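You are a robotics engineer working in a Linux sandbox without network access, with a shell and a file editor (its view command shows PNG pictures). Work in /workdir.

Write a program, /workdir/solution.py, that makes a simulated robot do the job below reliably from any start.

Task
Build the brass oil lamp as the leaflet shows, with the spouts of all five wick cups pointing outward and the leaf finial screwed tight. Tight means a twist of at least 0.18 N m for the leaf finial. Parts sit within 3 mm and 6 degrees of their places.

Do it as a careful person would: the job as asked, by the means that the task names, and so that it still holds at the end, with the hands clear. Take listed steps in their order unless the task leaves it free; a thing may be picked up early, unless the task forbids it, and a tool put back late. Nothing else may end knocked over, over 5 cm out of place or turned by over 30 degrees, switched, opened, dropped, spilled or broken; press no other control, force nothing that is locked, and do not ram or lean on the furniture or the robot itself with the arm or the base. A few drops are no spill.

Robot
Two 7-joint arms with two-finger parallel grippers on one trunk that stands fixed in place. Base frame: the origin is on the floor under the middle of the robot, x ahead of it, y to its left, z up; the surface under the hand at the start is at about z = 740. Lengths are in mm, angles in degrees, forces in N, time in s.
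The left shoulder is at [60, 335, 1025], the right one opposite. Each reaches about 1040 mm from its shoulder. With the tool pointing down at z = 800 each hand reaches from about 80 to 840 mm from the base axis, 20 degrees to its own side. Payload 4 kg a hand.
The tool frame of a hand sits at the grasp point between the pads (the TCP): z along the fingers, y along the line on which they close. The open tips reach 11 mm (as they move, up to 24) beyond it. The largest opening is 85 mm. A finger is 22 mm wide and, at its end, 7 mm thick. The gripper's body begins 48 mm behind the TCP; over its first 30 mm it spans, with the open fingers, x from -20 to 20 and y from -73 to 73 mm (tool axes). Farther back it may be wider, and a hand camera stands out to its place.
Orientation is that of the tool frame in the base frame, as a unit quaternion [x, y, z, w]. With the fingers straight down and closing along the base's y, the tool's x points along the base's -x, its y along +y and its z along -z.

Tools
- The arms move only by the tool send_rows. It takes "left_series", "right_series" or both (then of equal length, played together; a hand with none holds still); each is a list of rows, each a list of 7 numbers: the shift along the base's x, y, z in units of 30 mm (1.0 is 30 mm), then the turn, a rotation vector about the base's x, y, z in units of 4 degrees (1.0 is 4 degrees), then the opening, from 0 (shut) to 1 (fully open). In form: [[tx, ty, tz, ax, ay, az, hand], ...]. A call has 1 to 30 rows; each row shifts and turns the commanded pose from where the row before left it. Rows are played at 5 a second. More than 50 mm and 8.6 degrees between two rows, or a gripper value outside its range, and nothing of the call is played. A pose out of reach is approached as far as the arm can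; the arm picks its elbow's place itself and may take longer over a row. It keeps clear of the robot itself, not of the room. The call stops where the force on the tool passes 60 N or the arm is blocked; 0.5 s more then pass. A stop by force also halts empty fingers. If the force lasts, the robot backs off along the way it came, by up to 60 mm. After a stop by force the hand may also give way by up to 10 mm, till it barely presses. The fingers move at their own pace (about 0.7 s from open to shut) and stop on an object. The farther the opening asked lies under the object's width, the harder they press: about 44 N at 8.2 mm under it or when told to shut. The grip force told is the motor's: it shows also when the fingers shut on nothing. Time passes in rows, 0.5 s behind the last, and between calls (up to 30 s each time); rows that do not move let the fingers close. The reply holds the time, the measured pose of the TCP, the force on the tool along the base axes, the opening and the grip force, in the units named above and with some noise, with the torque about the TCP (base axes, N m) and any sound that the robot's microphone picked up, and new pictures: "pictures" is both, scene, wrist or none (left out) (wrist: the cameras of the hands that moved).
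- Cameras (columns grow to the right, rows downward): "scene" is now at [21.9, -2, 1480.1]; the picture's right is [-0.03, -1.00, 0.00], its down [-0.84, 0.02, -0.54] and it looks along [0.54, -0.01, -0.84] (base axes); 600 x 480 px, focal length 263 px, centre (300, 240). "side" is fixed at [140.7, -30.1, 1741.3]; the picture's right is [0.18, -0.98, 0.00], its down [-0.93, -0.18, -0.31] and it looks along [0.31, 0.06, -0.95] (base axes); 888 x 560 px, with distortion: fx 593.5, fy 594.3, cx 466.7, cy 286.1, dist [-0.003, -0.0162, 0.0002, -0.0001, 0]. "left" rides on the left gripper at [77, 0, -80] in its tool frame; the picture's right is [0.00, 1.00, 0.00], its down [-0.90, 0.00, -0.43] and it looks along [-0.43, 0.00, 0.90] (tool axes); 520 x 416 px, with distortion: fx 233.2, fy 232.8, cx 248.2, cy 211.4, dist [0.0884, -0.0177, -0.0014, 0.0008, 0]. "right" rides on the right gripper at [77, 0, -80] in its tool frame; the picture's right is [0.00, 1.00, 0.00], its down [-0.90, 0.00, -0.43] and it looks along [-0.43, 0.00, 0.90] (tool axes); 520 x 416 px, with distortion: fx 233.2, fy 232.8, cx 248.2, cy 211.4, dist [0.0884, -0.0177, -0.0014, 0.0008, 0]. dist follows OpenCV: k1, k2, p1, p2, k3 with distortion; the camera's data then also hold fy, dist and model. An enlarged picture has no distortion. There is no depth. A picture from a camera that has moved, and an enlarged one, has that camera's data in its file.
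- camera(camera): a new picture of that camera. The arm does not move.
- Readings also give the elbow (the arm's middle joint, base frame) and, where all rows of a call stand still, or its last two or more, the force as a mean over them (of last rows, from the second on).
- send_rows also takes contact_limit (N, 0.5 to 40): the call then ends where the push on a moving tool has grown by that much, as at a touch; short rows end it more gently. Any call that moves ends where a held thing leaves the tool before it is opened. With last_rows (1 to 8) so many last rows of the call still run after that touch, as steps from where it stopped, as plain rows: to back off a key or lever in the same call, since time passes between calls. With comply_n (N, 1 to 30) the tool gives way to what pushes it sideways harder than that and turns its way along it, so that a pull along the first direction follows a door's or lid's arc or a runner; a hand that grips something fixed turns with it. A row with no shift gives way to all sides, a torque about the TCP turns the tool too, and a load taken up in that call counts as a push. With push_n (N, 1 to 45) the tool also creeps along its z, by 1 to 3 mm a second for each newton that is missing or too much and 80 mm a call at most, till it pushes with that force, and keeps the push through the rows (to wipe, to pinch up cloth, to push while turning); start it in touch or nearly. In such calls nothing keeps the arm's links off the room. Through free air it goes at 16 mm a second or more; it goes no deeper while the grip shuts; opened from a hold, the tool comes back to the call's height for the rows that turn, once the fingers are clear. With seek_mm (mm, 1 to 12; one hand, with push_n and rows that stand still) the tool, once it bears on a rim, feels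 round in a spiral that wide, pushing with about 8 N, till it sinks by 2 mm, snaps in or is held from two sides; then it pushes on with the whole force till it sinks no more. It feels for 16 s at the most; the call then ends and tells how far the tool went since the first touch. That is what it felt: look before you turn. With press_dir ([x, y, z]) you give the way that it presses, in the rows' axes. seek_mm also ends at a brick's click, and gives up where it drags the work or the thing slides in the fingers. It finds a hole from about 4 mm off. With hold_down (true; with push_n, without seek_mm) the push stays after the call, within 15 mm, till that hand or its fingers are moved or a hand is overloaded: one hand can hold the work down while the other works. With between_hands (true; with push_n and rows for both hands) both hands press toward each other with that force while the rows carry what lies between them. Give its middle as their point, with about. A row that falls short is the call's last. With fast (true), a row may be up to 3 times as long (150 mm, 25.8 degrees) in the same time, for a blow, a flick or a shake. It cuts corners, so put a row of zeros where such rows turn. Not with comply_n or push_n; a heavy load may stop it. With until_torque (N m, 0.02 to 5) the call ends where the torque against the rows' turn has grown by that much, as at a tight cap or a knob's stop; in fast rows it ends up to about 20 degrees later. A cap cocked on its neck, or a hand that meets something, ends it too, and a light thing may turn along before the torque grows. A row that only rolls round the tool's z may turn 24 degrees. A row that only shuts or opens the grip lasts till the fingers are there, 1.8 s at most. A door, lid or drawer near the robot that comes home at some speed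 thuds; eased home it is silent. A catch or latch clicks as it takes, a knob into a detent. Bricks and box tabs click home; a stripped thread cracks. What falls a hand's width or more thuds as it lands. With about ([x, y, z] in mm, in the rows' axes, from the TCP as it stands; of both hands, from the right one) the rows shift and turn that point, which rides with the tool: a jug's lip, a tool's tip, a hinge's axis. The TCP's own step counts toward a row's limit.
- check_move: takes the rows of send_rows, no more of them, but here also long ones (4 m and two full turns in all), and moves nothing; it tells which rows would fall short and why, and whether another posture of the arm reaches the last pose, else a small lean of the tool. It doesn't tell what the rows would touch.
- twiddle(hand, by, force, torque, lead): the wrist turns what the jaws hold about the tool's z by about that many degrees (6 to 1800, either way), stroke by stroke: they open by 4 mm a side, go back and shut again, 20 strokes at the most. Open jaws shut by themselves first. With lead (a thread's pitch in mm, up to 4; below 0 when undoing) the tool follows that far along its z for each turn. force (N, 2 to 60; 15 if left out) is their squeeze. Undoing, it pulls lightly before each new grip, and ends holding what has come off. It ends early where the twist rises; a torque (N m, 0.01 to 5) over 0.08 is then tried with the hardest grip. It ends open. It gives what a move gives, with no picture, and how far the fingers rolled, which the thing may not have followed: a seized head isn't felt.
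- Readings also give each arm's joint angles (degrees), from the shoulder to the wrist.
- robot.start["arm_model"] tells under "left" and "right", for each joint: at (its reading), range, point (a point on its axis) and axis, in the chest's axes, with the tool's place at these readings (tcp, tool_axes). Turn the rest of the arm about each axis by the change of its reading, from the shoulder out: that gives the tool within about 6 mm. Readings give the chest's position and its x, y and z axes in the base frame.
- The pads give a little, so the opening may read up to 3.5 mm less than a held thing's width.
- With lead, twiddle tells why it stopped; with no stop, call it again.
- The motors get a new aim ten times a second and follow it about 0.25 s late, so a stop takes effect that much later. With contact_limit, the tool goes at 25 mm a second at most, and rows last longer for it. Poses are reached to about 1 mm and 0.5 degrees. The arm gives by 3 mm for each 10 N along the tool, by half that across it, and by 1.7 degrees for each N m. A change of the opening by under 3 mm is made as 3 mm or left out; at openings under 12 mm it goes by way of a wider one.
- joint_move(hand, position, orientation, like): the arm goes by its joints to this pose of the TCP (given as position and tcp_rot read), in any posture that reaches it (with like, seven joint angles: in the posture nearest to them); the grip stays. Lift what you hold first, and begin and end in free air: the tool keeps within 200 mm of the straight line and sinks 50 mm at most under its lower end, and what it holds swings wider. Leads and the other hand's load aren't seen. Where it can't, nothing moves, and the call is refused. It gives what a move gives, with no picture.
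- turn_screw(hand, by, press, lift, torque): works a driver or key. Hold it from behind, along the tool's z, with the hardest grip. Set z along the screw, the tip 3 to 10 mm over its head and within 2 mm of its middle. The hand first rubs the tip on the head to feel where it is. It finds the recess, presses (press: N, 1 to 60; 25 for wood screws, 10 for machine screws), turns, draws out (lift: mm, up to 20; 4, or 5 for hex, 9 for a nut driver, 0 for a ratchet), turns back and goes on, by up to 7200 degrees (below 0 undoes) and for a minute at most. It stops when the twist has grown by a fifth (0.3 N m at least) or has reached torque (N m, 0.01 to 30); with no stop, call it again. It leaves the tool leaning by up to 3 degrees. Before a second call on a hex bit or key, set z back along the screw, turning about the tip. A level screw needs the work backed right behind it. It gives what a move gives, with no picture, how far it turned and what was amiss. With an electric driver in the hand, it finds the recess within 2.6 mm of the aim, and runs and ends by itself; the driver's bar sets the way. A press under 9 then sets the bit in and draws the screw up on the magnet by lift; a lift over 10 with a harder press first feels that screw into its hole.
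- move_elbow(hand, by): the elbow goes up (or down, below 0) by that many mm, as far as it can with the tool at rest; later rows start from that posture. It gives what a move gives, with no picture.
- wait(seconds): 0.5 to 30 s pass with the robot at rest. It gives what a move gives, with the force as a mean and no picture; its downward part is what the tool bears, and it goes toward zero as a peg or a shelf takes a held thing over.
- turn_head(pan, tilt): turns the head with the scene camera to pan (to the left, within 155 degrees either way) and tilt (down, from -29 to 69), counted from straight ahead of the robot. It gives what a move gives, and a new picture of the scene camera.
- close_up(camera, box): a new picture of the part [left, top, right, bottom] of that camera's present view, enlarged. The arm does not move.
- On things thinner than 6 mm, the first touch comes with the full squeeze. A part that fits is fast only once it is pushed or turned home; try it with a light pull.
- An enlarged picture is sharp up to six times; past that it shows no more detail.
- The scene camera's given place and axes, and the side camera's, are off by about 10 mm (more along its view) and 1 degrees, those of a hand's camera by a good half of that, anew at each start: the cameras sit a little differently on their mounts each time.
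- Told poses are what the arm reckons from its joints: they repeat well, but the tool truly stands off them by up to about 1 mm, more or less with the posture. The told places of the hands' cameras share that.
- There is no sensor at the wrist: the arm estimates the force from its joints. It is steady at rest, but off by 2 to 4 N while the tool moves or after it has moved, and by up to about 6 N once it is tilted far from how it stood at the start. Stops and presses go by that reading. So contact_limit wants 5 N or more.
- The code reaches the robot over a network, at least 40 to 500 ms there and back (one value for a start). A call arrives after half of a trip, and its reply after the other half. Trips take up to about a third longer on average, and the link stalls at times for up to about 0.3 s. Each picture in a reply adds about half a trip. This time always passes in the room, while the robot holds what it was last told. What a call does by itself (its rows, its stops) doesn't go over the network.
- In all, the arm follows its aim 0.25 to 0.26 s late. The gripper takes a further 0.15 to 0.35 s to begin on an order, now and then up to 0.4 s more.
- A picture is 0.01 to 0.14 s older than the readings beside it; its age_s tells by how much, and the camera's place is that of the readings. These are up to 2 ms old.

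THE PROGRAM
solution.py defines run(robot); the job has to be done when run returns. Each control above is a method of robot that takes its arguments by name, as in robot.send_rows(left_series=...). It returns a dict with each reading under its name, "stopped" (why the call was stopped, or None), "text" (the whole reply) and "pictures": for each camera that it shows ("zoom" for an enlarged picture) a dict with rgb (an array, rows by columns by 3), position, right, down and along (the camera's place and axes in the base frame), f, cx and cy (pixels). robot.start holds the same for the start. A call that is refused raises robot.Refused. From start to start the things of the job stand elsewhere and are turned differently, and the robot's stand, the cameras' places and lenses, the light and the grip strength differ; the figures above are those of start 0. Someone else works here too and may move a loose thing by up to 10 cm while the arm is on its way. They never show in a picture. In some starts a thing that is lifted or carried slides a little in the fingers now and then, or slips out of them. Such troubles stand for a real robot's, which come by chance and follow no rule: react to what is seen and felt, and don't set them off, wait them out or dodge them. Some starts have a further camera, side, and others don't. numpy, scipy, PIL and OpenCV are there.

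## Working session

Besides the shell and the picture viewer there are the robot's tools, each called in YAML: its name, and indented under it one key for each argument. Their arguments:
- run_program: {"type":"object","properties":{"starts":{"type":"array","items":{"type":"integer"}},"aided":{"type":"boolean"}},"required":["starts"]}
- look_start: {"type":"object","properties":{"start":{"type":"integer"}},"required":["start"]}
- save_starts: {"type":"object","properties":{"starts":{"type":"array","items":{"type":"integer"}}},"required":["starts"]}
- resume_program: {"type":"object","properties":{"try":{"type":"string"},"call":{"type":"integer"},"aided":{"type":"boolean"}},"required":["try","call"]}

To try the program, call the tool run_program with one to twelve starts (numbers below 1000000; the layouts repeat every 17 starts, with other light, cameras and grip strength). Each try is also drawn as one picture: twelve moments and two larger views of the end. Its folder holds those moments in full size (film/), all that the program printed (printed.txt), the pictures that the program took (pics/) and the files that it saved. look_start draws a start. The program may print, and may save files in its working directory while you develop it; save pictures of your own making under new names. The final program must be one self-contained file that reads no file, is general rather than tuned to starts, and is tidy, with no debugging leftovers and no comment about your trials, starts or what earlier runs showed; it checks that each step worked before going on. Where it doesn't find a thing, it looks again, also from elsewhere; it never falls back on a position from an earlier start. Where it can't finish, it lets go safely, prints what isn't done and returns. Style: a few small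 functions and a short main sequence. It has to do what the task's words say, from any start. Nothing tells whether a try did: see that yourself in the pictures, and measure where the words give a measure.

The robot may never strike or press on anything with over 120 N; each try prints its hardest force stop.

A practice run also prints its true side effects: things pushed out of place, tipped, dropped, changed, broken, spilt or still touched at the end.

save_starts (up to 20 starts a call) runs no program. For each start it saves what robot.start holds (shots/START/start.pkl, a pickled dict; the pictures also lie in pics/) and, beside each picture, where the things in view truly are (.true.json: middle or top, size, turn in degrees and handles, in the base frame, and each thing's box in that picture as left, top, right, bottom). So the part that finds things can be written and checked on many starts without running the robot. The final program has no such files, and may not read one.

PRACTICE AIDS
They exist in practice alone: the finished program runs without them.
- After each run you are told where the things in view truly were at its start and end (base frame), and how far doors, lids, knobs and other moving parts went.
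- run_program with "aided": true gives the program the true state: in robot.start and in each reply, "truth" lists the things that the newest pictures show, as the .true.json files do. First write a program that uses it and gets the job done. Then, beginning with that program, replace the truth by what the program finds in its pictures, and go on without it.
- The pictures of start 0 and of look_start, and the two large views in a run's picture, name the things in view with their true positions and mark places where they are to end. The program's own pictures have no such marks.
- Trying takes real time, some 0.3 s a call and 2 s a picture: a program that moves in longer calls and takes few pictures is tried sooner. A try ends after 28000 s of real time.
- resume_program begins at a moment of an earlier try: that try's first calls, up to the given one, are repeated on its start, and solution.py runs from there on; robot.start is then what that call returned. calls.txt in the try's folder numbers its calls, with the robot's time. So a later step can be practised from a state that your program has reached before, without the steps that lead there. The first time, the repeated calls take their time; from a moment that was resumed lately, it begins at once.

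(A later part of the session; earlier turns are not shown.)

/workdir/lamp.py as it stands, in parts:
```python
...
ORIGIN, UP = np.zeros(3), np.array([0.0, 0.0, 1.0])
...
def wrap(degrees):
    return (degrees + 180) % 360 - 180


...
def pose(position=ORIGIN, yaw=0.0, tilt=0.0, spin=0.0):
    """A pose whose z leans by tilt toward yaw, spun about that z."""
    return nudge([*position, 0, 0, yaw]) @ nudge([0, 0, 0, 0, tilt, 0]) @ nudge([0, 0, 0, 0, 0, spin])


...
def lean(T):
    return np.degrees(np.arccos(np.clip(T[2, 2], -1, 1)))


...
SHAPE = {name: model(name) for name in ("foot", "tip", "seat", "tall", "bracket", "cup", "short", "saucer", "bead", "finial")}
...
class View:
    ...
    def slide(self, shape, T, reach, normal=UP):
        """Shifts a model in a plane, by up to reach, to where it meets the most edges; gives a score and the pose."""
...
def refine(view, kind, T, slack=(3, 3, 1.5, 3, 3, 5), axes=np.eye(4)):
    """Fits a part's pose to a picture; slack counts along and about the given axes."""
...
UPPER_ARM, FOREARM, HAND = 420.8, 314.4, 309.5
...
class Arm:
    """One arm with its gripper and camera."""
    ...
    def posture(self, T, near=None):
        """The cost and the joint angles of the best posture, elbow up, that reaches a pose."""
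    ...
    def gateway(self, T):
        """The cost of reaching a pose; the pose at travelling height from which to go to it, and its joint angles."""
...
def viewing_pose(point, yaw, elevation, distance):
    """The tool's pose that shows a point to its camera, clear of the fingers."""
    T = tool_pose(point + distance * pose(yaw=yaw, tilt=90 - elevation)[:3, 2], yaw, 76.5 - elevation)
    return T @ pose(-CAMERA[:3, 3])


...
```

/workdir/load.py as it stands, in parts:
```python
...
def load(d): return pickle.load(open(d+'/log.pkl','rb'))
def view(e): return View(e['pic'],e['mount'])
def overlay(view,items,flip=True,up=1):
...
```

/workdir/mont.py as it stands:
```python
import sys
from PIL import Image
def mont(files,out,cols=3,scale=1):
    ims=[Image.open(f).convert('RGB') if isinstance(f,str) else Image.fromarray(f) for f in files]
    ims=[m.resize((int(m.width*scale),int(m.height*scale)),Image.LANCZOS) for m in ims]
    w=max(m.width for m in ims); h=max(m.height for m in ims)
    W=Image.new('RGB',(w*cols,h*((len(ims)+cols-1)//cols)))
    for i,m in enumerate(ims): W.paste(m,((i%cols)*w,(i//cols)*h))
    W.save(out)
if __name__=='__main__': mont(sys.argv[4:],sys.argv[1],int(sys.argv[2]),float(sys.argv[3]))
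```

View /workdir/pics/m.png

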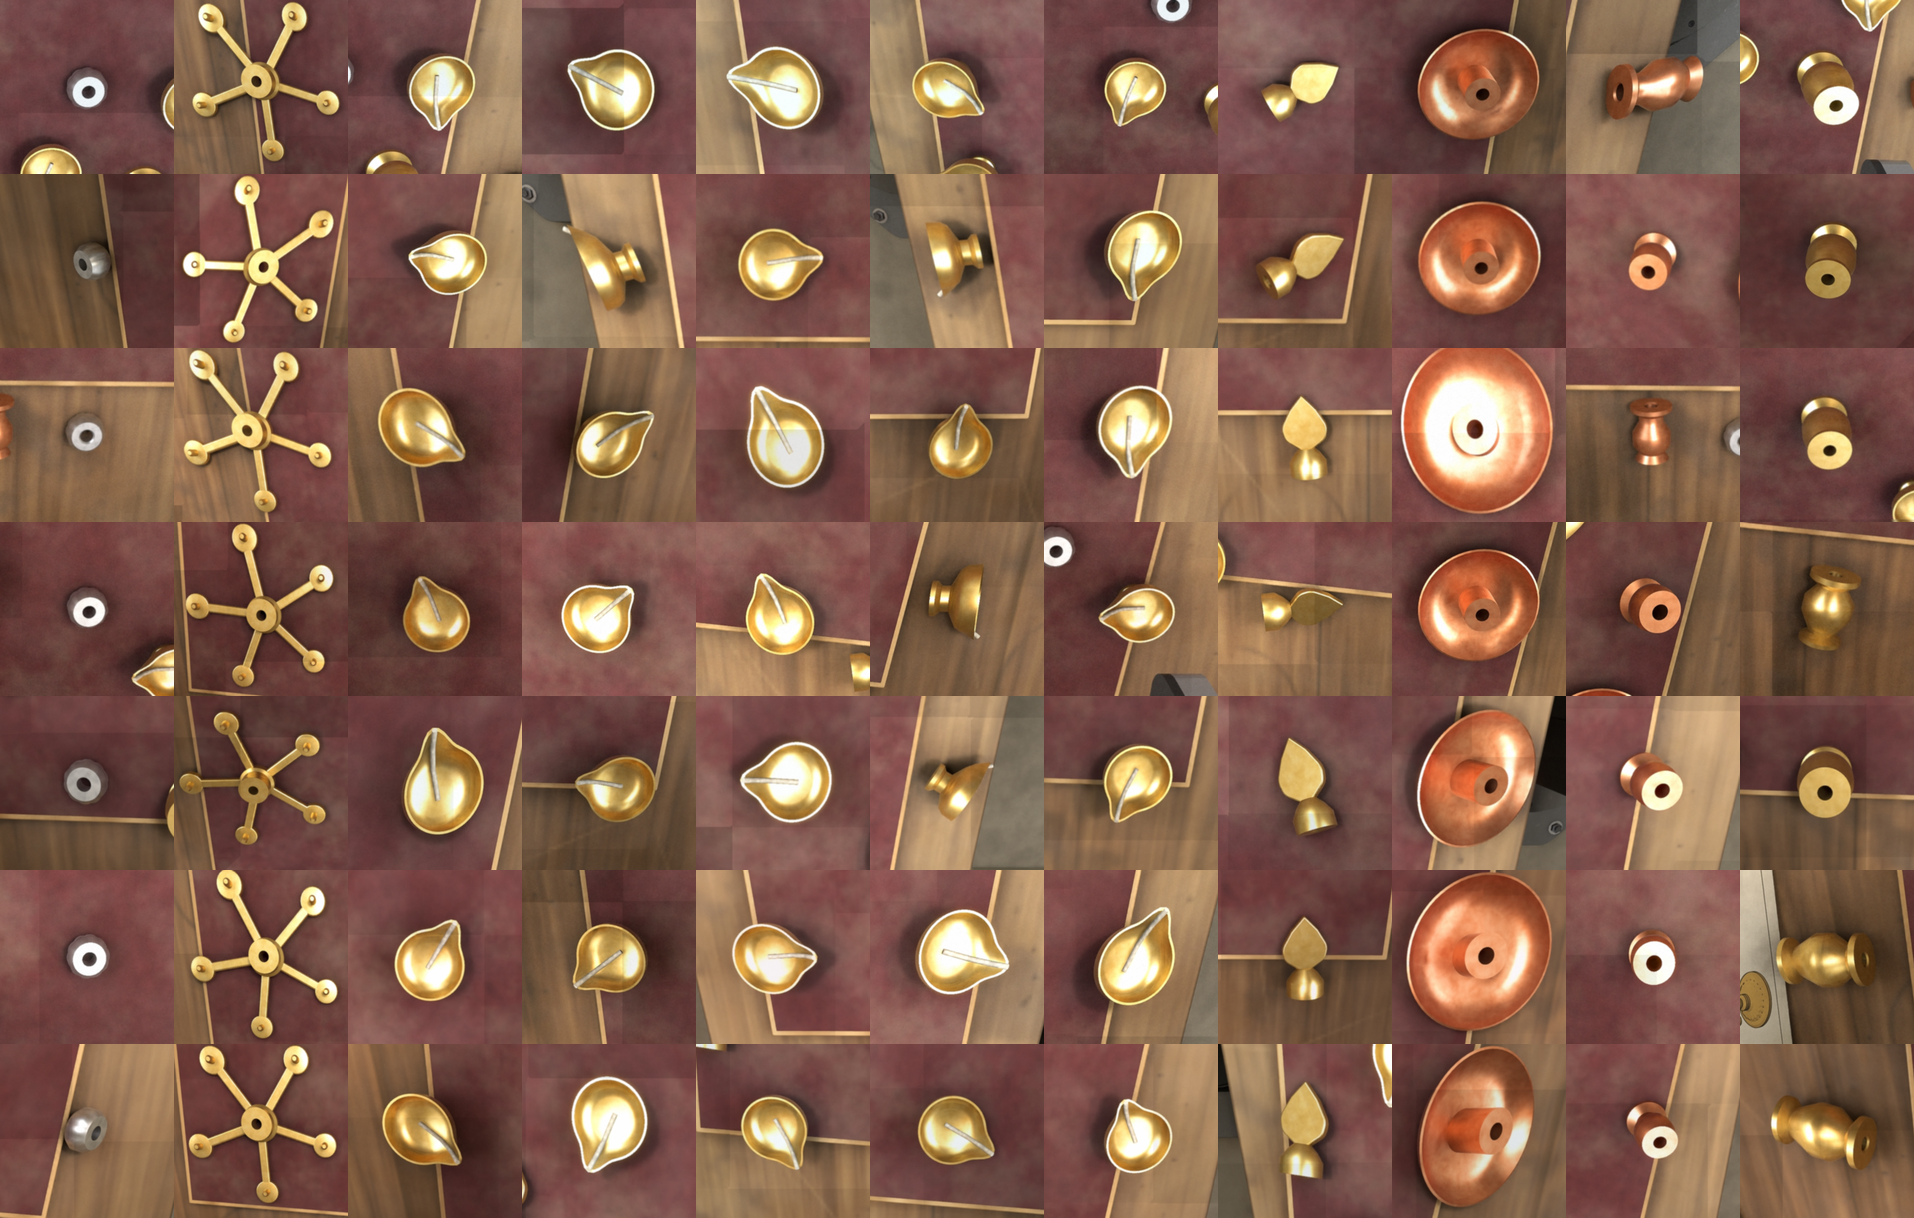

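run_program:
  starts: [26,27,28,29,30,31,32,33,37,42]
  aided: true

```text
start 26: the program ran to its end; ended at 81 s after 126 calls; force stops 0; side effects: none; picture: runs/012_start26/film.png
truly, at the start (base frame, mm): oil lamp foot middle [273.0, 217.0, 847.0], turned 6.0 degrees; tall baluster middle [600.0, 112.0, 756.0], turned -92.0 degrees; five-armed bracket middle [452.0, 365.0, 760.0], turned 3.0 degrees; short baluster middle [581.0, 178.0, 753.0], turned 88.0 degrees; copper drip saucer middle [448.0, -84.0, 763.0], turned -17.0 degrees; fluted bead middle [465.0, 142.0, 758.0], turned -45.0 degrees; spouted wick cup middle [336.0, -243.0, 765.0], turned -90.0 degrees; spouted wick cup middle [357.0, -126.0, 765.0], turned 3.0 degrees; spouted wick cup middle [497.0, -197.0, 765.0], turned 34.0 degrees; spouted wick cup middle [263.0, -246.0, 765.0], turned 93.0 degrees; spouted wick cup middle [289.0, 371.0, 765.0], turned 59.0 degrees; leaf finial middle [356.0, -316.0, 758.0], turned 73.0 degrees; leaflet middle [740.0, 147.0, 873.0], turned -89.0 degrees; red felt board middle [396.0, 40.0, 745.0], turned -92.0 degrees
truly, at the end (base frame, mm): oil lamp foot middle [273.0, 217.0, 847.0], turned 6.0 degrees; tall baluster middle [600.0, 112.0, 756.0], turned -92.0 degrees; five-armed bracket middle [452.0, 365.0, 760.0], turned 3.0 degrees; short baluster middle [581.0, 178.0, 753.0], turned 88.0 degrees; copper drip saucer middle [448.0, -84.0, 763.0], turned -17.0 degrees; fluted bead middle [465.0, 142.0, 758.0], turned -45.0 degrees; spouted wick cup middle [336.0, -243.0, 765.0], turned -90.0 degrees; spouted wick cup middle [357.0, -126.0, 765.0], turned 3.0 degrees; spouted wick cup middle [497.0, -197.0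, 765.0], turned 34.0 degrees; spouted wick cup middle [263.0, -246.0, 765.0], turned 93.0 degrees; spouted wick cup middle [289.0, 371.0, 765.0], turned 59.0 degrees; leaf finial middle [356.0, -316.0, 758.0], turned 73.0 degrees
foot [258. 224.]
left 29.1 [ 0.86 -2.38 -9.42] [ 0.11  0.24 -0.93] [273.3 217.1]
right 49.2 [-3.53 -1.87 -5.64] [-0.5  -0.28  0.44] [273.8 217.4]
survey 79.1 92

start 27: the program ran to its end; ended at 98 s after 125 calls; force stops 0; side effects: none; picture: runs/012_start27/film.png
truly, at the start (base frame, mm): oil lamp foot middle [532.0, 116.0, 847.0], turned -107.0 degrees; tall baluster middle [652.0, 87.0, 775.0], turned 57.0 degrees; five-armed bracket middle [611.0, 374.0, 760.0], turned 178.0 degrees; short baluster middle [384.0, 556.0, 753.0], turned 10.0 degrees; copper drip saucer middle [590.0, -28.0, 763.0], turned -90.0 degrees; fluted bead middle [519.0, 509.0, 758.0], turned 64.0 degrees; spouted wick cup middle [684.0, -98.0, 755.0], turned 143.0 degrees; spouted wick cup middle [338.0, 268.0, 753.0], turned -120.0 degrees; spouted wick cup middle [370.0, -102.0, 765.0], turned 166.0 degrees; spouted wick cup middle [617.0, -258.0, 755.0], turned 99.0 degrees; spouted wick cup middle [372.0, 97.0, 765.0], turned -75.0 degrees; leaf finial middle [509.0, -244.0, 753.0], turned -176.0 degrees; red felt board middle [516.0, 133.0, 745.0], turned -90.0 degrees; leaflet middle [817.0, 176.0, 873.0], turned -90.0 degrees
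truly, at the end (base frame, mm): oil lamp foot middle [532.0, 116.0, 847.0], turned -107.0 degrees; tall baluster middle [652.0, 87.0, 775.0], turned 57.0 degrees; five-armed bracket middle [611.0, 374.0, 760.0], turned 178.0 degrees; short baluster middle [384.0, 556.0, 753.0], turned 10.0 degrees; copper drip saucer middle [590.0, -28.0, 763.0], turned -90.0 degrees; fluted bead middle [519.0, 509.0, 758.0], turned 64.0 degrees; spouted wick cup middle [684.0, -98.0, 755.0], turned 143.0 degrees; spouted wick cup middle [338.0, 268.0, 753.0], turned -120.0 degrees; spouted wick cup middle [370.0, -102.0, 765.0], turned 166.0 degrees; spouted wick cup middle [617.0, -258.0, 755.0], turned 99.0 degrees; spouted wick cup middle [372.0, 97.0, 765.0], turned -75.0 degrees; leaf finial middle [509.0, -244.0, 753.0], turned -176.0 degrees
foot [512. 116.]
left 32.1 [-2.35  5.3  -2.68] [ 0.31 -0.09 -0.45] [531.5 115.5]
right 58.3 [-8.01  4.82  2.95] [-0.14 -0.26 -0.1 ] [530.9 116.2]
survey 94.7 93

start 28: the program ran to its end; ended at 30 s after 10 calls; force stops 0; side effects: none; picture: runs/012_start28/film.png
truly, at the start (base frame, mm): oil lamp foot middle [286.0, 179.0, 847.0], turned 22.0 degrees; tall baluster middle [608.0, 67.0, 756.0], turned -84.0 degrees; five-armed bracket middle [539.0, 484.0, 760.0], turned 106.0 degrees; short baluster middle [461.0, 350.0, 770.0], turned -49.0 degrees; copper drip saucer middle [459.0, 182.0, 763.0], turned 23.0 degrees; fluted bead middle [349.0, 446.0, 758.0], turned -75.0 degrees; spouted wick cup middle [514.0, -27.0, 765.0], turned 95.0 degrees; spouted wick cup middle [564.0, -171.0, 760.0], turned -105.0 degrees; spouted wick cup middle [223.0, 52.0, 757.0], turned 156.0 degrees; spouted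 wick cup middle [436.0, 18.0, 765.0], turned -115.0 degrees; spouted wick cup middle [271.0, 308.0, 765.0], turned -80.0 degrees; leaf finial middle [364.0, -104.0, 759.0], turned 33.0 degrees; leaflet middle [777.0, 137.0, 873.0], turned -101.0 degrees; red felt board middle [407.0, 169.0, 745.0], turned -91.0 degrees
truly, at the end (base frame, mm): oil lamp foot middle [286.0, 179.0, 847.0], turned 22.0 degrees; tall baluster middle [608.0, 67.0, 756.0], turned -84.0 degrees; five-armed bracket middle [539.0, 484.0, 760.0], turned 106.0 degrees; short baluster middle [461.0, 350.0, 770.0], turned -49.0 degrees; copper drip saucer middle [459.0, 182.0, 763.0], turned 23.0 degrees; fluted bead middle [349.0, 446.0, 758.0], turned -75.0 degrees; spouted wick cup middle [514.0, -27.0, 765.0], turned 95.0 degrees; spouted wick cup middle [564.0, -171.0, 760.0], turned -105.0 degrees; spouted wick cup middle [223.0, 52.0, 757.0], turned 156.0 degrees; spouted wick cup middle [436.0, 18.0, 765.0], turned -115.0 degrees; spouted wick cup middle [271.0, 308.0, 765.0], turned -80.0 degrees; leaf finial middle [364.0, -104.0, 759.0], turned 33.0 degrees; red felt board middle [407.0, 169.0, 745.0], turned -91.0 degrees
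foot [288. 182.]
 File "/workdir/lamp.py", line 497, in travel
    self.swing(high, joints)
    ~~~~~~~~~~^^^^^^^^^^^^^^
  File "/workdir/lamp.py", line 489, in swing
    raise Trouble(f"the {self.side} arm could not swing: {stopped}")
lamp.Trouble: the left arm could not swing: it found no way there; nothing moved

start 29: the program ran to its end; ended at 98 s after 125 calls; force stops 0; side effects: none; picture: runs/012_start29/film.png
truly, at the start (base frame, mm): oil lamp foot middle [487.0, 53.0, 847.0], turned 99.0 degrees; tall baluster middle [328.0, 154.0, 775.0], turned -11.0 degrees; five-armed bracket middle [523.0, 237.0, 760.0], turned 111.0 degrees; short baluster middle [587.0, 104.0, 770.0], turned -14.0 degrees; copper drip saucer middle [582.0, -91.0, 763.0], turned 174.0 degrees; fluted bead middle [503.0, 377.0, 758.0], turned -95.0 degrees; spouted wick cup middle [291.0, -81.0, 755.0], turned -73.0 degrees; spouted wick cup middle [354.0, -258.0, 765.0], turned 134.0 degrees; spouted wick cup middle [429.0, -316.0, 765.0], turned -5.0 degrees; spouted wick cup middle [553.0, -233.0, 765.0], turned -138.0 degrees; spouted wick cup middle [348.0, 350.0, 765.0], turned 139.0 degrees; leaf finial middle [423.0, -56.0, 759.0], turned -32.0 degrees; red felt board middle [451.0, 69.0, 745.0], turned -87.0 degrees; leaflet middle [816.0, 68.0, 873.0], turned -97.0 degrees
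truly, at the end (base frame, mm): oil lamp foot middle [487.0, 53.0, 847.0], turned 99.0 degrees; tall baluster middle [328.0, 154.0, 775.0], turned -11.0 degrees; five-armed bracket middle [523.0, 237.0, 760.0], turned 111.0 degrees; short baluster middle [587.0, 104.0, 770.0], turned -14.0 degrees; copper drip saucer middle [582.0, -91.0, 763.0], turned 174.0 degrees; fluted bead middle [503.0, 377.0, 758.0], turned -95.0 degrees; spouted wick cup middle [291.0, -81.0, 755.0], turned -73.0 degrees; spouted wick cup middle [354.0, -258.0, 765.0], turned 134.0 degrees; spouted wick cup middle [429.0, -316.0, 765.0], turned -5.0 degrees; spouted wick cup middle [553.0, -233.0, 765.0], turned -138.0 degrees; spouted wick cup middle [348.0, 350.0, 765.0], turned 139.0 degrees; leaf finial middle [423.0, -56.0, 759.0], turned -32.0 degrees
foot [494.  52.]
left 32.1 [2.17 0.94 1.83] [ 0.61 -0.43  0.03] [487.1  52.5]
right 53.3 [-0.61  2.45 -0.94] [ 0.72  0.19 -0.62] [486.7  52.2]
survey 92.7 95

start 30: the program ran to its end; ended at 114 s after 126 calls; force stops 0; side effects: none; picture: runs/012_start30/film.png
truly, at the start (base frame, mm): oil lamp foot middle [518.0, 66.0, 847.0], turned 79.0 degrees; tall baluster middle [524.0, 231.0, 775.0], turned 83.0 degrees; five-armed bracket middle [555.0, 374.0, 760.0], turned -31.0 degrees; short baluster middle [602.0, 229.0, 770.0], turned -178.0 degrees; copper drip saucer middle [547.0, -74.0, 763.0], turned -70.0 degrees; fluted bead middle [290.0, 159.0, 748.0], turned -35.0 degrees; spouted wick cup middle [432.0, -331.0, 757.0], turned 82.0 degrees; spouted wick cup middle [349.0, -129.0, 765.0], turned -65.0 degrees; spouted wick cup middle [620.0, -153.0, 755.0], turned -169.0 degrees; spouted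 wick cup middle [322.0, -223.0, 765.0], turned 130.0 degrees; spouted wick cup middle [355.0, 453.0, 765.0], turned -138.0 degrees; leaf finial middle [626.0, -248.0, 748.0], turned 160.0 degrees; red felt board middle [455.0, 75.0, 745.0], turned -90.0 degrees; leaflet middle [805.0, 32.0, 873.0], turned -76.0 degrees
truly, at the end (base frame, mm): oil lamp foot middle [518.0, 66.0, 847.0], turned 79.0 degrees; tall baluster middle [524.0, 231.0, 775.0], turned 83.0 degrees; five-armed bracket middle [555.0, 374.0, 760.0], turned -31.0 degrees; short baluster middle [602.0, 229.0, 770.0], turned -178.0 degrees; copper drip saucer middle [547.0, -74.0, 763.0], turned -70.0 degrees; fluted bead middle [290.0, 159.0, 748.0], turned -35.0 degrees; spouted wick cup middle [432.0, -331.0, 757.0], turned 82.0 degrees; spouted wick cup middle [349.0, -129.0, 765.0], turned -65.0 degrees; spouted wick cup middle [620.0, -153.0, 755.0], turned -169.0 degrees; spouted wick cup middle [322.0, -223.0, 765.0], turned 130.0 degrees; spouted wick cup middle [355.0, 453.0, 765.0], turned -138.0 degrees; leaf finial middle [626.0, -248.0, 748.0], turned 160.0 degrees
foot [538.  66.]
left 35.1 [-3.19 -7.18 10.04] [-0.35  0.11 -0.51] [518.5  65.7]
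right 57.3 [-5.86 -1.79 -1.42] [ 0.11 -0.6   0.32] [518.2  65.6]
survey 105.8 105

start 31: the program ran to its end; ended at 167 s after 126 calls; force stops 0; side effects: none; picture: runs/012_start31/film.png
truly, at the start (base frame, mm): oil lamp foot middle [551.0, 124.0, 847.0], turned -87.0 degrees; tall baluster middle [548.0, 10.0, 775.0], turned 100.0 degrees; five-armed bracket middle [458.0, 568.0, 758.0], turned -128.0 degrees; short baluster middle [427.0, 40.0, 770.0], turned 146.0 degrees; copper drip saucer middle [347.0, 137.0, 760.0], turned 150.0 degrees; fluted bead middle [378.0, 249.0, 758.0], turned 104.0 degrees; spouted wick cup middle [656.0, -122.0, 765.0], turned -22.0 degrees; spouted wick cup middle [490.0, -105.0, 765.0], turned 37.0 degrees; spouted wick cup middle [411.0, -96.0, 765.0], turned -13.0 degrees; spouted wick cup middle [676.0, 13.0, 753.0], turned 136.0 degrees; spouted wick cup middle [392.0, 367.0, 765.0], turned 33.0 degrees; leaf finial middle [497.0, -198.0, 753.0], turned 164.0 degrees; red felt board middle [507.0, 175.0, 745.0], turned -89.0 degrees; leaflet middle [852.0, 202.0, 873.0], turned -89.0 degrees
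truly, at the end (base frame, mm): oil lamp foot middle [551.0, 124.0, 847.0], turned -87.0 degrees; tall baluster middle [548.0, 10.0, 775.0], turned 100.0 degrees; five-armed bracket middle [458.0, 568.0, 758.0], turned -128.0 degrees; short baluster middle [427.0, 40.0, 770.0], turned 146.0 degrees; copper drip saucer middle [347.0, 137.0, 760.0], turned 150.0 degrees; fluted bead middle [378.0, 249.0, 758.0], turned 104.0 degrees; spouted wick cup middle [656.0, -122.0, 765.0], turned -22.0 degrees; spouted wick cup middle [490.0, -105.0, 765.0], turned 37.0 degrees; spouted wick cup middle [411.0, -96.0, 765.0], turned -13.0 degrees; spouted wick cup middle [676.0, 13.0, 753.0], turned 136.0 degrees; spouted wick cup middle [392.0, 367.0, 765.0], turned 33.0 degrees; leaf finial middle [497.0, -198.0, 753.0], turned 164.0 degrees
foot [536. 116.]
left 37.5 [ 1.87 -0.95  1.23] [ 0.72 -0.1  -0.21] [552.5 123.2]
right 67.8 [-0.4  -0.29 14.32] [ 0.3  -0.59  0.58] [550.4 124. ]
survey 149.7 134

start 32: the program ran to its end; ended at 122 s after 125 calls; force stops 0; side effects: none; picture: runs/012_start32/film.png
truly, at the start (base frame, mm): oil lamp foot middle [507.0, -3.0, 847.0], turned -142.0 degrees; tall baluster middle [440.0, 142.0, 775.0], turned -144.0 degrees; five-armed bracket middle [489.0, 340.0, 760.0], turned 21.0 degrees; short baluster middle [215.0, 48.0, 753.0], turned 69.0 degrees; copper drip saucer middle [527.0, -169.0, 763.0], turned 12.0 degrees; fluted bead middle [534.0, 176.0, 758.0], turned 64.0 degrees; spouted wick cup middle [245.0, -237.0, 755.0], turned -37.0 degrees; spouted wick cup middle [420.0, -151.0, 765.0], turned 174.0 degrees; spouted wick cup middle [229.0, -160.0, 753.0], turned -91.0 degrees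; spouted wick cup middle [416.0, -370.0, 765.0], turned 7.0 degrees; spouted wick cup middle [307.0, 337.0, 765.0], turned 14.0 degrees; leaf finial middle [524.0, -331.0, 759.0], turned 116.0 degrees; red felt board middle [411.0, 1.0, 745.0], turned -90.0 degrees; leaflet middle [766.0, 89.0, 873.0], turned -88.0 degrees
truly, at the end (base frame, mm): oil lamp foot middle [507.0, -3.0, 847.0], turned -142.0 degrees; tall baluster middle [440.0, 142.0, 775.0], turned -144.0 degrees; five-armed bracket middle [489.0, 340.0, 760.0], turned 21.0 degrees; short baluster middle [215.0, 48.0, 753.0], turned 69.0 degrees; copper drip saucer middle [527.0, -169.0, 763.0], turned 12.0 degrees; fluted bead middle [534.0, 176.0, 758.0], turned 64.0 degrees; spouted wick cup middle [245.0, -237.0, 755.0], turned -37.0 degrees; spouted wick cup middle [420.0, -151.0, 765.0], turned 174.0 degrees; spouted wick cup middle [229.0, -160.0, 753.0], turned -91.0 degrees; spouted wick cup middle [416.0, -370.0, 765.0], turned 7.0 degrees; spouted wick cup middle [307.0, 337.0, 765.0], turned 14.0 degrees; leaf finial middle [524.0, -331.0, 759.0], turned 116.0 degrees
foot [508.  -4.]
left 35.0 [0.38 1.42 5.64] [ 0.4   0.29 -0.45] [507.7  -2.4]
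right 57.4 [-6.47 -3.01 -2.28] [ 0.24  0.07 -0.39] [507.1  -3. ]
survey 111.8 108

start 33: the program ran to its end; ended at 93 s after 125 calls; force stops 0; side effects: none; picture: runs/012_start33/film.png
truly, at the start (base frame, mm): oil lamp foot middle [406.0, 205.0, 847.0], turned 8.0 degrees; tall baluster middle [588.0, 148.0, 775.0], turned 46.0 degrees; five-armed bracket middle [584.0, 367.0, 760.0], turned -93.0 degrees; short baluster middle [268.0, -59.0, 753.0], turned -95.0 degrees; copper drip saucer middle [464.0, -50.0, 763.0], turned -22.0 degrees; fluted bead middle [523.0, 244.0, 758.0], turned 101.0 degrees; spouted wick cup middle [593.0, 231.0, 765.0], turned -4.0 degrees; spouted wick cup middle [635.0, 51.0, 760.0], turned -104.0 degrees; spouted wick cup middle [425.0, -195.0, 765.0], turned -89.0 degrees; spouted wick cup middle [607.0, -215.0, 765.0], turned 71.0 degrees; spouted wick cup middle [325.0, 372.0, 765.0], turned 42.0 degrees; leaf finial middle [364.0, -249.0, 759.0], turned 122.0 degrees; red felt board middle [459.0, 94.0, 745.0], turned -89.0 degrees; leaflet middle [778.0, 172.0, 873.0], turned -89.0 degrees
truly, at the end (base frame, mm): oil lamp foot middle [406.0, 205.0, 847.0], turned 8.0 degrees; tall baluster middle [588.0, 148.0, 775.0], turned 46.0 degrees; five-armed bracket middle [584.0, 367.0, 760.0], turned -93.0 degrees; short baluster middle [268.0, -59.0, 753.0], turned -95.0 degrees; copper drip saucer middle [464.0, -50.0, 763.0], turned -22.0 degrees; fluted bead middle [523.0, 244.0, 758.0], turned 101.0 degrees; spouted wick cup middle [593.0, 231.0, 765.0], turned -4.0 degrees; spouted wick cup middle [635.0, 51.0, 760.0], turned -104.0 degrees; spouted wick cup middle [425.0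, -195.0, 765.0], turned -89.0 degrees; spouted wick cup middle [607.0, -215.0, 765.0], turned 71.0 degrees; spouted wick cup middle [325.0, 372.0, 765.0], turned 42.0 degrees; leaf finial middle [364.0, -249.0, 759.0], turned 122.0 degrees
foot [408. 194.]
left 31.5 [-3.16 -0.2   4.93] [-0.11 -0.16 -0.12] [406.3 204.7]
right 57.5 [ 1.29  1.32 -0.01] [ 0.12 -0.03  0.07] [406.2 204.6]
survey 90.8 93

start 37: the program ran to its end; ended at 35 s after 12 calls; force stops 0; side effects: none; picture: runs/012_start37/film.png
truly, at the start (base frame, mm): oil lamp foot middle [596.0, 99.0, 847.0], turned 151.0 degrees; tall baluster middle [385.0, 153.0, 775.0], turned -153.0 degrees; five-armed bracket middle [535.0, 454.0, 760.0], turned -28.0 degrees; short baluster middle [519.0, 249.0, 770.0], turned -69.0 degrees; copper drip saucer middle [554.0, -49.0, 763.0], turned 179.0 degrees; fluted bead middle [643.0, 221.0, 758.0], turned 132.0 degrees; spouted wick cup middle [514.0, -227.0, 765.0], turned -1.0 degrees; spouted wick cup middle [655.0, -120.0, 765.0], turned 86.0 degrees; spouted wick cup middle [630.0, -211.0, 765.0], turned 29.0 degrees; spouted wick cup middle [364.0, 44.0, 765.0], turned -45.0 degrees; spouted wick cup middle [355.0, 430.0, 765.0], turned 163.0 degrees; leaf finial middle [354.0, -165.0, 751.0], turned 175.0 degrees; red felt board middle [508.0, 124.0, 745.0], turned -89.0 degrees
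truly, at the end (base frame, mm): oil lamp foot middle [596.0, 99.0, 847.0], turned 151.0 degrees; tall baluster middle [385.0, 153.0, 775.0], turned -153.0 degrees; five-armed bracket middle [535.0, 454.0, 760.0], turned -28.0 degrees; short baluster middle [519.0, 249.0, 770.0], turned -69.0 degrees; copper drip saucer middle [554.0, -49.0, 763.0], turned 179.0 degrees; fluted bead middle [643.0, 221.0, 758.0], turned 132.0 degrees; spouted wick cup middle [514.0, -227.0, 765.0], turned -1.0 degrees; spouted wick cup middle [655.0, -120.0, 765.0], turned 86.0 degrees; spouted wick cup middle [630.0, -211.0, 765.0], turned 29.0 degrees; spouted wick cup middle [364.0, 44.0, 765.0], turned -45.0 degrees; spouted wick cup middle [355.0, 430.0, 765.0], turned 163.0 degrees; leaf finial middle [354.0, -165.0, 751.0], turned 175.0 degrees; red felt board middle [508.0, 124.0, 745.0], turned -89.0 degrees
foot [606.  80.]
t,a.mount[:3,3].round(2),Rotation.from_matrix(a.mount[:3,:3]).as_rotvec(degrees=True).round(2),b.foot.T[:2,3].round(1))
    ~~~~~~~~~~~^^^
  File "/workdir/lamp.py", line 641, in calibrate
    raise Trouble("the views of the lamp's foot disagree")
lamp.Trouble: the views of the lamp's foot disagree

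start 42: the program ran to its end; ended at 115 s after 126 calls; force stops 0; side effects: none; picture: runs/012_start42/film.png
truly, at the start (base frame, mm): oil lamp foot middle [699.0, 18.0, 847.0], turned -161.0 degrees; tall baluster middle [706.0, 194.0, 775.0], turned -74.0 degrees; five-armed bracket middle [617.0, 393.0, 760.0], turned 73.0 degrees; short baluster middle [559.0, 245.0, 770.0], turned 165.0 degrees; copper drip saucer middle [434.0, -103.0, 763.0], turned 102.0 degrees; fluted bead middle [405.0, 288.0, 758.0], turned -165.0 degrees; spouted wick cup middle [513.0, -31.0, 765.0], turned -86.0 degrees; spouted wick cup middle [380.0, 137.0, 753.0], turned -62.0 degrees; spouted wick cup middle [524.0, -238.0, 765.0], turned 107.0 degrees; spouted wick cup middle [584.0, -99.0, 765.0], turned -23.0 degrees; spouted wick cup middle [474.0, 336.0, 765.0], turned 70.0 degrees; leaf finial middle [700.0, -191.0, 759.0], turned 3.0 degrees; red felt board middle [564.0, 98.0, 745.0], turned -86.0 degrees
truly, at the end (base frame, mm): oil lamp foot middle [699.0, 18.0, 847.0], turned -161.0 degrees; tall baluster middle [706.0, 194.0, 775.0], turned -74.0 degrees; five-armed bracket middle [617.0, 393.0, 760.0], turned 73.0 degrees; short baluster middle [559.0, 245.0, 770.0], turned 165.0 degrees; copper drip saucer middle [434.0, -103.0, 763.0], turned 102.0 degrees; fluted bead middle [405.0, 288.0, 758.0], turned -165.0 degrees; spouted wick cup middle [513.0, -31.0, 765.0], turned -86.0 degrees; spouted wick cup middle [380.0, 137.0, 753.0], turned -62.0 degrees; spouted wick cup middle [524.0, -238.0, 765.0], turned 107.0 degrees; spouted wick cup middle [584.0, -99.0, 765.0], turned -23.0 degrees; spouted wick cup middle [474.0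, 336.0, 765.0], turned 70.0 degrees; leaf finial middle [700.0, -191.0, 759.0], turned 3.0 degrees
foot [688.   6.]
left 40.9 [ 1.3  -1.67  4.26] [ 0.41 -0.1   0.09] [699.2  17.5]
right 67.9 [ 2.24  0.71 -6.13] [ 0.21 -0.56  0.03] [699.2  17.2]
survey 109.7 108
```

```bash
cd /workdir; grep -v close_up runs/012_start31/calls.txt | tr '\n' ';'; echo; grep -v close_up runs/012_start28/calls.txt | tr '\n' ';'; python3 - <<'E'
from load import *
L=load('runs/012_start37'); ims=[]
for e in L['log']:
    v=view(e); print(e['side'],e['T'][:3,3].round(),e['radius'])
    T=pose([596,99,750])
    s=refine(v,'foot',v.slide(SHAPE['foot'],T,40)[1],(10,10,10,2,2,.01)); print(s.score,s.T[:3,3].round(1),lean(s.T))
    ims.append(overlay(v,[(SHAPE['foot'],s.T)]))
mont(ims,'pics/m.png',3,1)
L=load('runs/012_start28')
for e in L['log']: print(e['side'],e['T'].round(2),e['radius'])
E
```

```text
1 1.0 s send_rows;2 10.1 s joint_move;3 18.2 s joint_move;4 19.9 s turn_head;6 25.6 s joint_move;8 31.4 s joint_move;10 36.4 s joint_move;11 37.5 s send_rows;13 42.8 s joint_move;14 49.0 s joint_move;16 61.5 s joint_move;18 66.6 s joint_move;19 67.8 s send_rows;21 76.3 s joint_move;22 83.0 s joint_move;48 103.2 s joint_move;74 123.2 s joint_move;100 144.9 s joint_move;101 149.7 s joint_move;
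1 8.1 s joint_move;2 9.3 s send_rows;3 17.5 s joint_move;4 19.4 s turn_head;6 24.1 s joint_move;8 28.8 s joint_move;left [ 634.  183. 1058.] 140
0.7111380553480955 [598.6  91.6 755.1] 0.7557631353181608
left [ 602.   90. 1081.] 115
0.8570062475121003 [589.3  97.7 753.9] 0.6264220722328706
left [ 444.   58. 1029.] 115
0.6625303469127007 [600.6 101.6 758.1] 1.1089619826085824
left [[ 4.5000e-01  8.7000e-01 -2.1000e-01  3.4120e+02]
 [ 7.9000e-01 -5.0000e-01 -3.6000e-01  2.7360e+02]
 [-4.1000e-01 -0.0000e+00 -9.1000e-01  1.0569e+03]
 [ 0.0000e+00  0.0000e+00  0.0000e+00  1.0000e+00]] 140
left [[ 7.1000e-01 -7.1000e-01 -0.0000e+00  2.8860e+02]
 [-7.1000e-01 -7.1000e-01  0.0000e+00  1.6450e+02]
 [-1.0000e-02  0.0000e+00 -1.0000e+00  1.0804e+03]
 [ 0.0000e+00  0.0000e+00  0.0000e+00  1.0000e+00]] 115
```

View /workdir/pics/m.png

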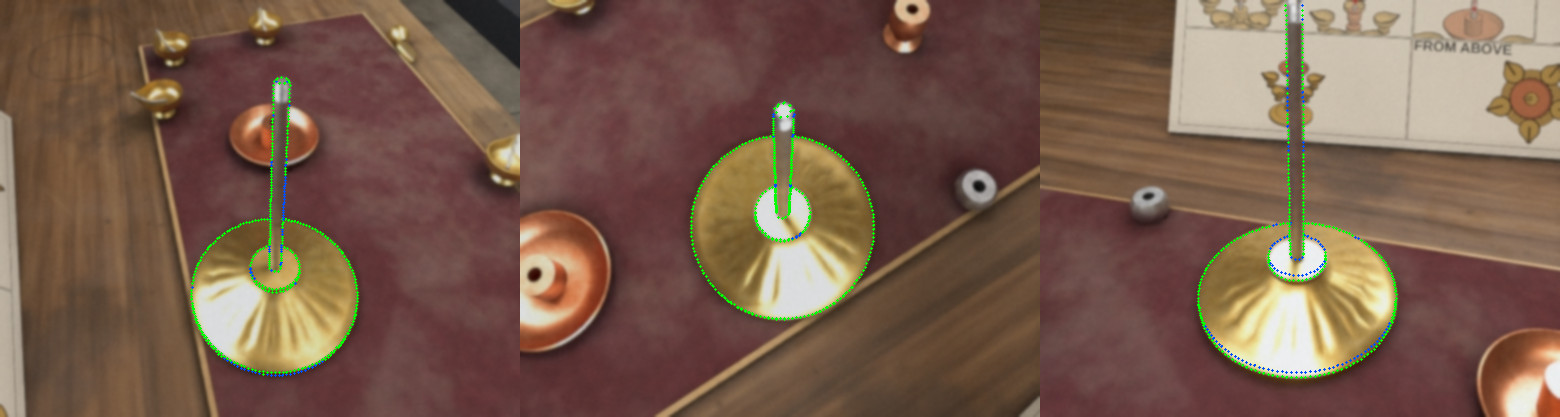

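```bash
cd /workdir; python3 - <<'E'
from load import *
import pickle
class R: pass
r=R(); r.start=pickle.load(open('shots/11/start.pkl','rb'))
arm=Arm(r,'left'); arm.wall=169+420
def tool_at(self,joints):
    turns=np.array(joints)*[-self.sign,1,self.sign,1,self.sign,1,self.sign]; T=pose(self.shoulder)
    for yaw,bend,length in zip(turns[::2],turns[1::2],(UPPER_ARM,FOREARM,HAND)): T=T@pose(yaw=yaw,tilt=bend)@pose(length*UP)
    return T@pose(spin=turns[6]+180)
print(tool_at(arm,arm.joints).round(2),arm.T.round(2))
L=load('runs/012_start28'); T=L['log'][-1]['T']; arm.joints=arm.posture(T)[1]; print(arm.joints.round())
target=np.array([286,179,830.]); taken=[(60,52),(-45,76)]
def cost(option):
    reach, _, joints = arm.gateway(viewing_pose(target, *option, 340))
    crowding = sum(max(100 - abs(wrap(option[0] - yaw)), 0) for yaw, _ in taken) + abs(option[1] - 40)
    return reach if joints is None else reach + crowding / 4 + abs(joints - arm.joints).max() / 30
o=min(product(range(0, 360, 15), (40, 52, 64, 76)), key=cost); print(o); _,H,j=arm.gateway(viewing_pose(target,*o,340)); print(j.round())
for s in np.linspace(0,1,6): print(tool_at(arm,arm.joints*(1-s)+s*j)[:3,3].round())
for n in r.start['arm_model']['left']: print(n)
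print([ (j['range']) for j in r.start['arm_model']['left']['joints']])
E
```

```text
[[-1.00000e+00  0.00000e+00  0.00000e+00  4.37140e+02]
 [ 0.00000e+00  1.00000e+00 -0.00000e+00  3.52330e+02]
 [-0.00000e+00 -0.00000e+00 -1.00000e+00  1.09588e+03]
 [ 0.00000e+00  0.00000e+00  0.00000e+00  1.00000e+00]] [[-1.0000e+00  0.0000e+00  0.0000e+00  4.1970e+02]
 [ 0.0000e+00  1.0000e+00  0.0000e+00  3.4510e+02]
 [ 0.0000e+00  0.0000e+00 -1.0000e+00  1.1026e+03]
 [ 0.0000e+00  0.0000e+00  0.0000e+00  1.0000e+00]]
[ 37.  -3.   0. 103.   0.  80.   8.]
(210, 40)
[ 67.  10. -40. 112.  30.  90.  34.]
[ 289.  165. 1080.]
[ 253.  150. 1061.]
[ 223.  140. 1048.]
[ 198.  132. 1040.]
[ 177.  120. 1036.]
[ 155.  104. 1035.]
at
range
point
axis
slides
tcp
tool_axesTraceback (most recent call last):
  File "<stdin>", line 20, in <module>
KeyError: 'joints'
```

```bash
cd /workdir; cat rectv.py | head -30; python3 - <<'E'
import pickle,numpy as np
L=pickle.load(open('runs/007_start0/log.pkl','rb'))
for i,e in enumerate(L): print(i,e['hand'][0],e['tag'],round(e['f']),round(np.degrees(np.arcsin(-e['along'][2]))),end=' | ')
E
```

```text
import pickle,numpy as np,cv2,json
from dev import *
from mont import mont
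from PIL import Image
L=pickle.load(open('runs/007_start0/log.pkl','rb'))
X={'left':np.array([0.65,4.85,-7.25,-0.22,-0.68,-0.32]),'right':np.array([1.48,-2.35,-6.04,0.24,0.43,0.33])}
def old(n):
    p=json.load(open(f'runs/005_start0/pics/{n:03d}_zoom.json')); p['rgb']=np.array(Image.open(f'runs/005_start0/pics/{n:03d}_zoom.png').convert('RGB')); p['hand']='left'; return p
def cam(p):
    C,A=np.array(p['position']),np.array([p['right'],p['down'],p['along']]).T; x=X[p['hand']]
    return C+A@x[:3],A@Rot.from_rotvec(x[3:6],degrees=True).as_matrix()
def side(p,O,ax,w,z0,z1,s=10,u=None):
    C,A=cam(p); O=np.array(O,float); ax=np.array(ax,float)
    if u is None: u=np.cross(ax,C-O); u/=np.linalg.norm(u)
    K=np.array([[p['f'],0,p['cx']-.5],[0,p['f'],p['cy']-.5],[0,0,1]])
    M=K@A.T@np.c_[u/s,-ax/s,O-u*w+ax*z1-C]
    im=cv2.warpPerspective(p['rgb'],M,(int(2*w*s),int((z1-z0)*s)),flags=cv2.WARP_INVERSE_MAP|cv2.INTER_CUBIC); g=im.copy()
    st=5 if s>6 else 10
    for x in range(-100,101,st): cv2.line(g,(int((x+w)*s),0),(int((x+w)*s),2000),(0,255,255),1)
    for z in range(-100,201,st):
        cv2.line(g,(0,int((z1-z)*s)),(2000,int((z1-z)*s)),(0,255,255),1); cv2.putText(im,str(z),(2,int((z1-z)*s)-2),0,.45,(255,255,255),1)
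    return cv2.addWeighted(im,.75,g,.25,0)
if __name__=='__main__':
    Z=[0,0,1]
    a=np.array([np.cos(np.radians(-165)),np.sin(np.radians(-165)),0])
    f=np.array([np.cos(np.radians(28))*.974,np.sin(np.radians(28))*.974,-.225])
    p=L[73]
    ims=[side(old(9),[403,192,750],Z,30,-5,58),side(L[18],np.array([307,211,753])-20*a,a,30,-5,58),side(L[39],np.array([501,-233,759])-28*f,f,30,-5,58),
      side(p,p['hp']+p['hR'][:,2]*42,Z,30,-5,58),side(old(59),[451,112,750],Z,30,-5,58),side(L[33],[646,231,750],Z,30,-15,48),
      side(L[51],[625,-230,750],Z,50,-15,48,6),side(L[57],[382,-72,750],Z,65,-20,45,4.6),side(L[63],[382,-72,930],Z,15,-5,20,20)]
0 l tall 1244 40 | 1 l wide 246 40 | 2 l mid 482 40 | 3 l tall 1188 68 | 4 l wide 246 68 | 5 l mid 462 68 | 6 l cup 1403 18 | 7 l wide 246 18 | 8 l mid 545 18 | 9 l cup 1368 35 | 10 l wide 246 35 | 11 l mid 462 35 | 12 l cup 1378 75 | 13 l wide 246 75 | 14 l mid 465 75 | 15 l bead 1403 35 | 16 l wide 246 35 | 17 l mid 463 35 | 18 l short 1403 70 | 19 l wide 246 70 | 20 l mid 462 70 | 21 l short 1403 50 | 22 l wide 246 50 | 23 l mid 482 50 | 24 l bracket 651 70 | 25 l wide 246 70 | 26 l mid 525 70 | 27 l bracket 676 15 | 28 l wide 246 15 | 29 l mid 546 15 | 30 l bracket 650 40 | 31 l wide 246 40 | 32 l mid 524 40 | 33 l peg 1405 12 | 34 l wide 246 12 | 35 l mid 503 12 | 36 l foot 532 25 | 37 l wide 246 25 | 38 l mid 684 25 | 39 r finial 1259 70 | 40 r wide 246 70 | 41 r mid 463 70 | 42 r finial 1257 20 | 43 r wide 246 20 | 44 r mid 463 20 | 45 r finial 1258 35 | 46 r wide 246 35 | 47 r mid 463 35 | 48 r saucer 948 70 | 49 r wide 246 70 | 50 r mid 482 70 | 51 r saucer 950 10 | 52 r wide 246 10 | 53 r mid 484 10 | 54 r saucer 954 40 | 55 r wide 246 40 | 56 r mid 486 40 | 57 r foot 827 8 | 58 r wide 246 8 | 59 r mid 625 8 | 60 r foot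 907 45 | 61 r wide 246 45 | 62 r mid 685 45 | 63 r tip 1403 0 | 64 r wide 246 0 | 65 r mid 422 0 | 66 r tip 1403 35 | 67 r wide 246 35 | 68 r mid 422 35 | 69 r cup_held 562 64 | 70 l cup_shown 1191 0 | 71 l cup_shown 1191 0 | 72 l cup_shown 1191 0 | 73 l cup_shown 1192 0 | 74 l cup_shown 1195 0 | 75 r finial_held 560 65 | 76 l finial_shown 1196 0 | 77 l finial_shown 1127 0 | 78 l finial_shown 1127 0 | 79 l finial_shown 1127 0 | 80 l finial_shown 1194 0 | 
```

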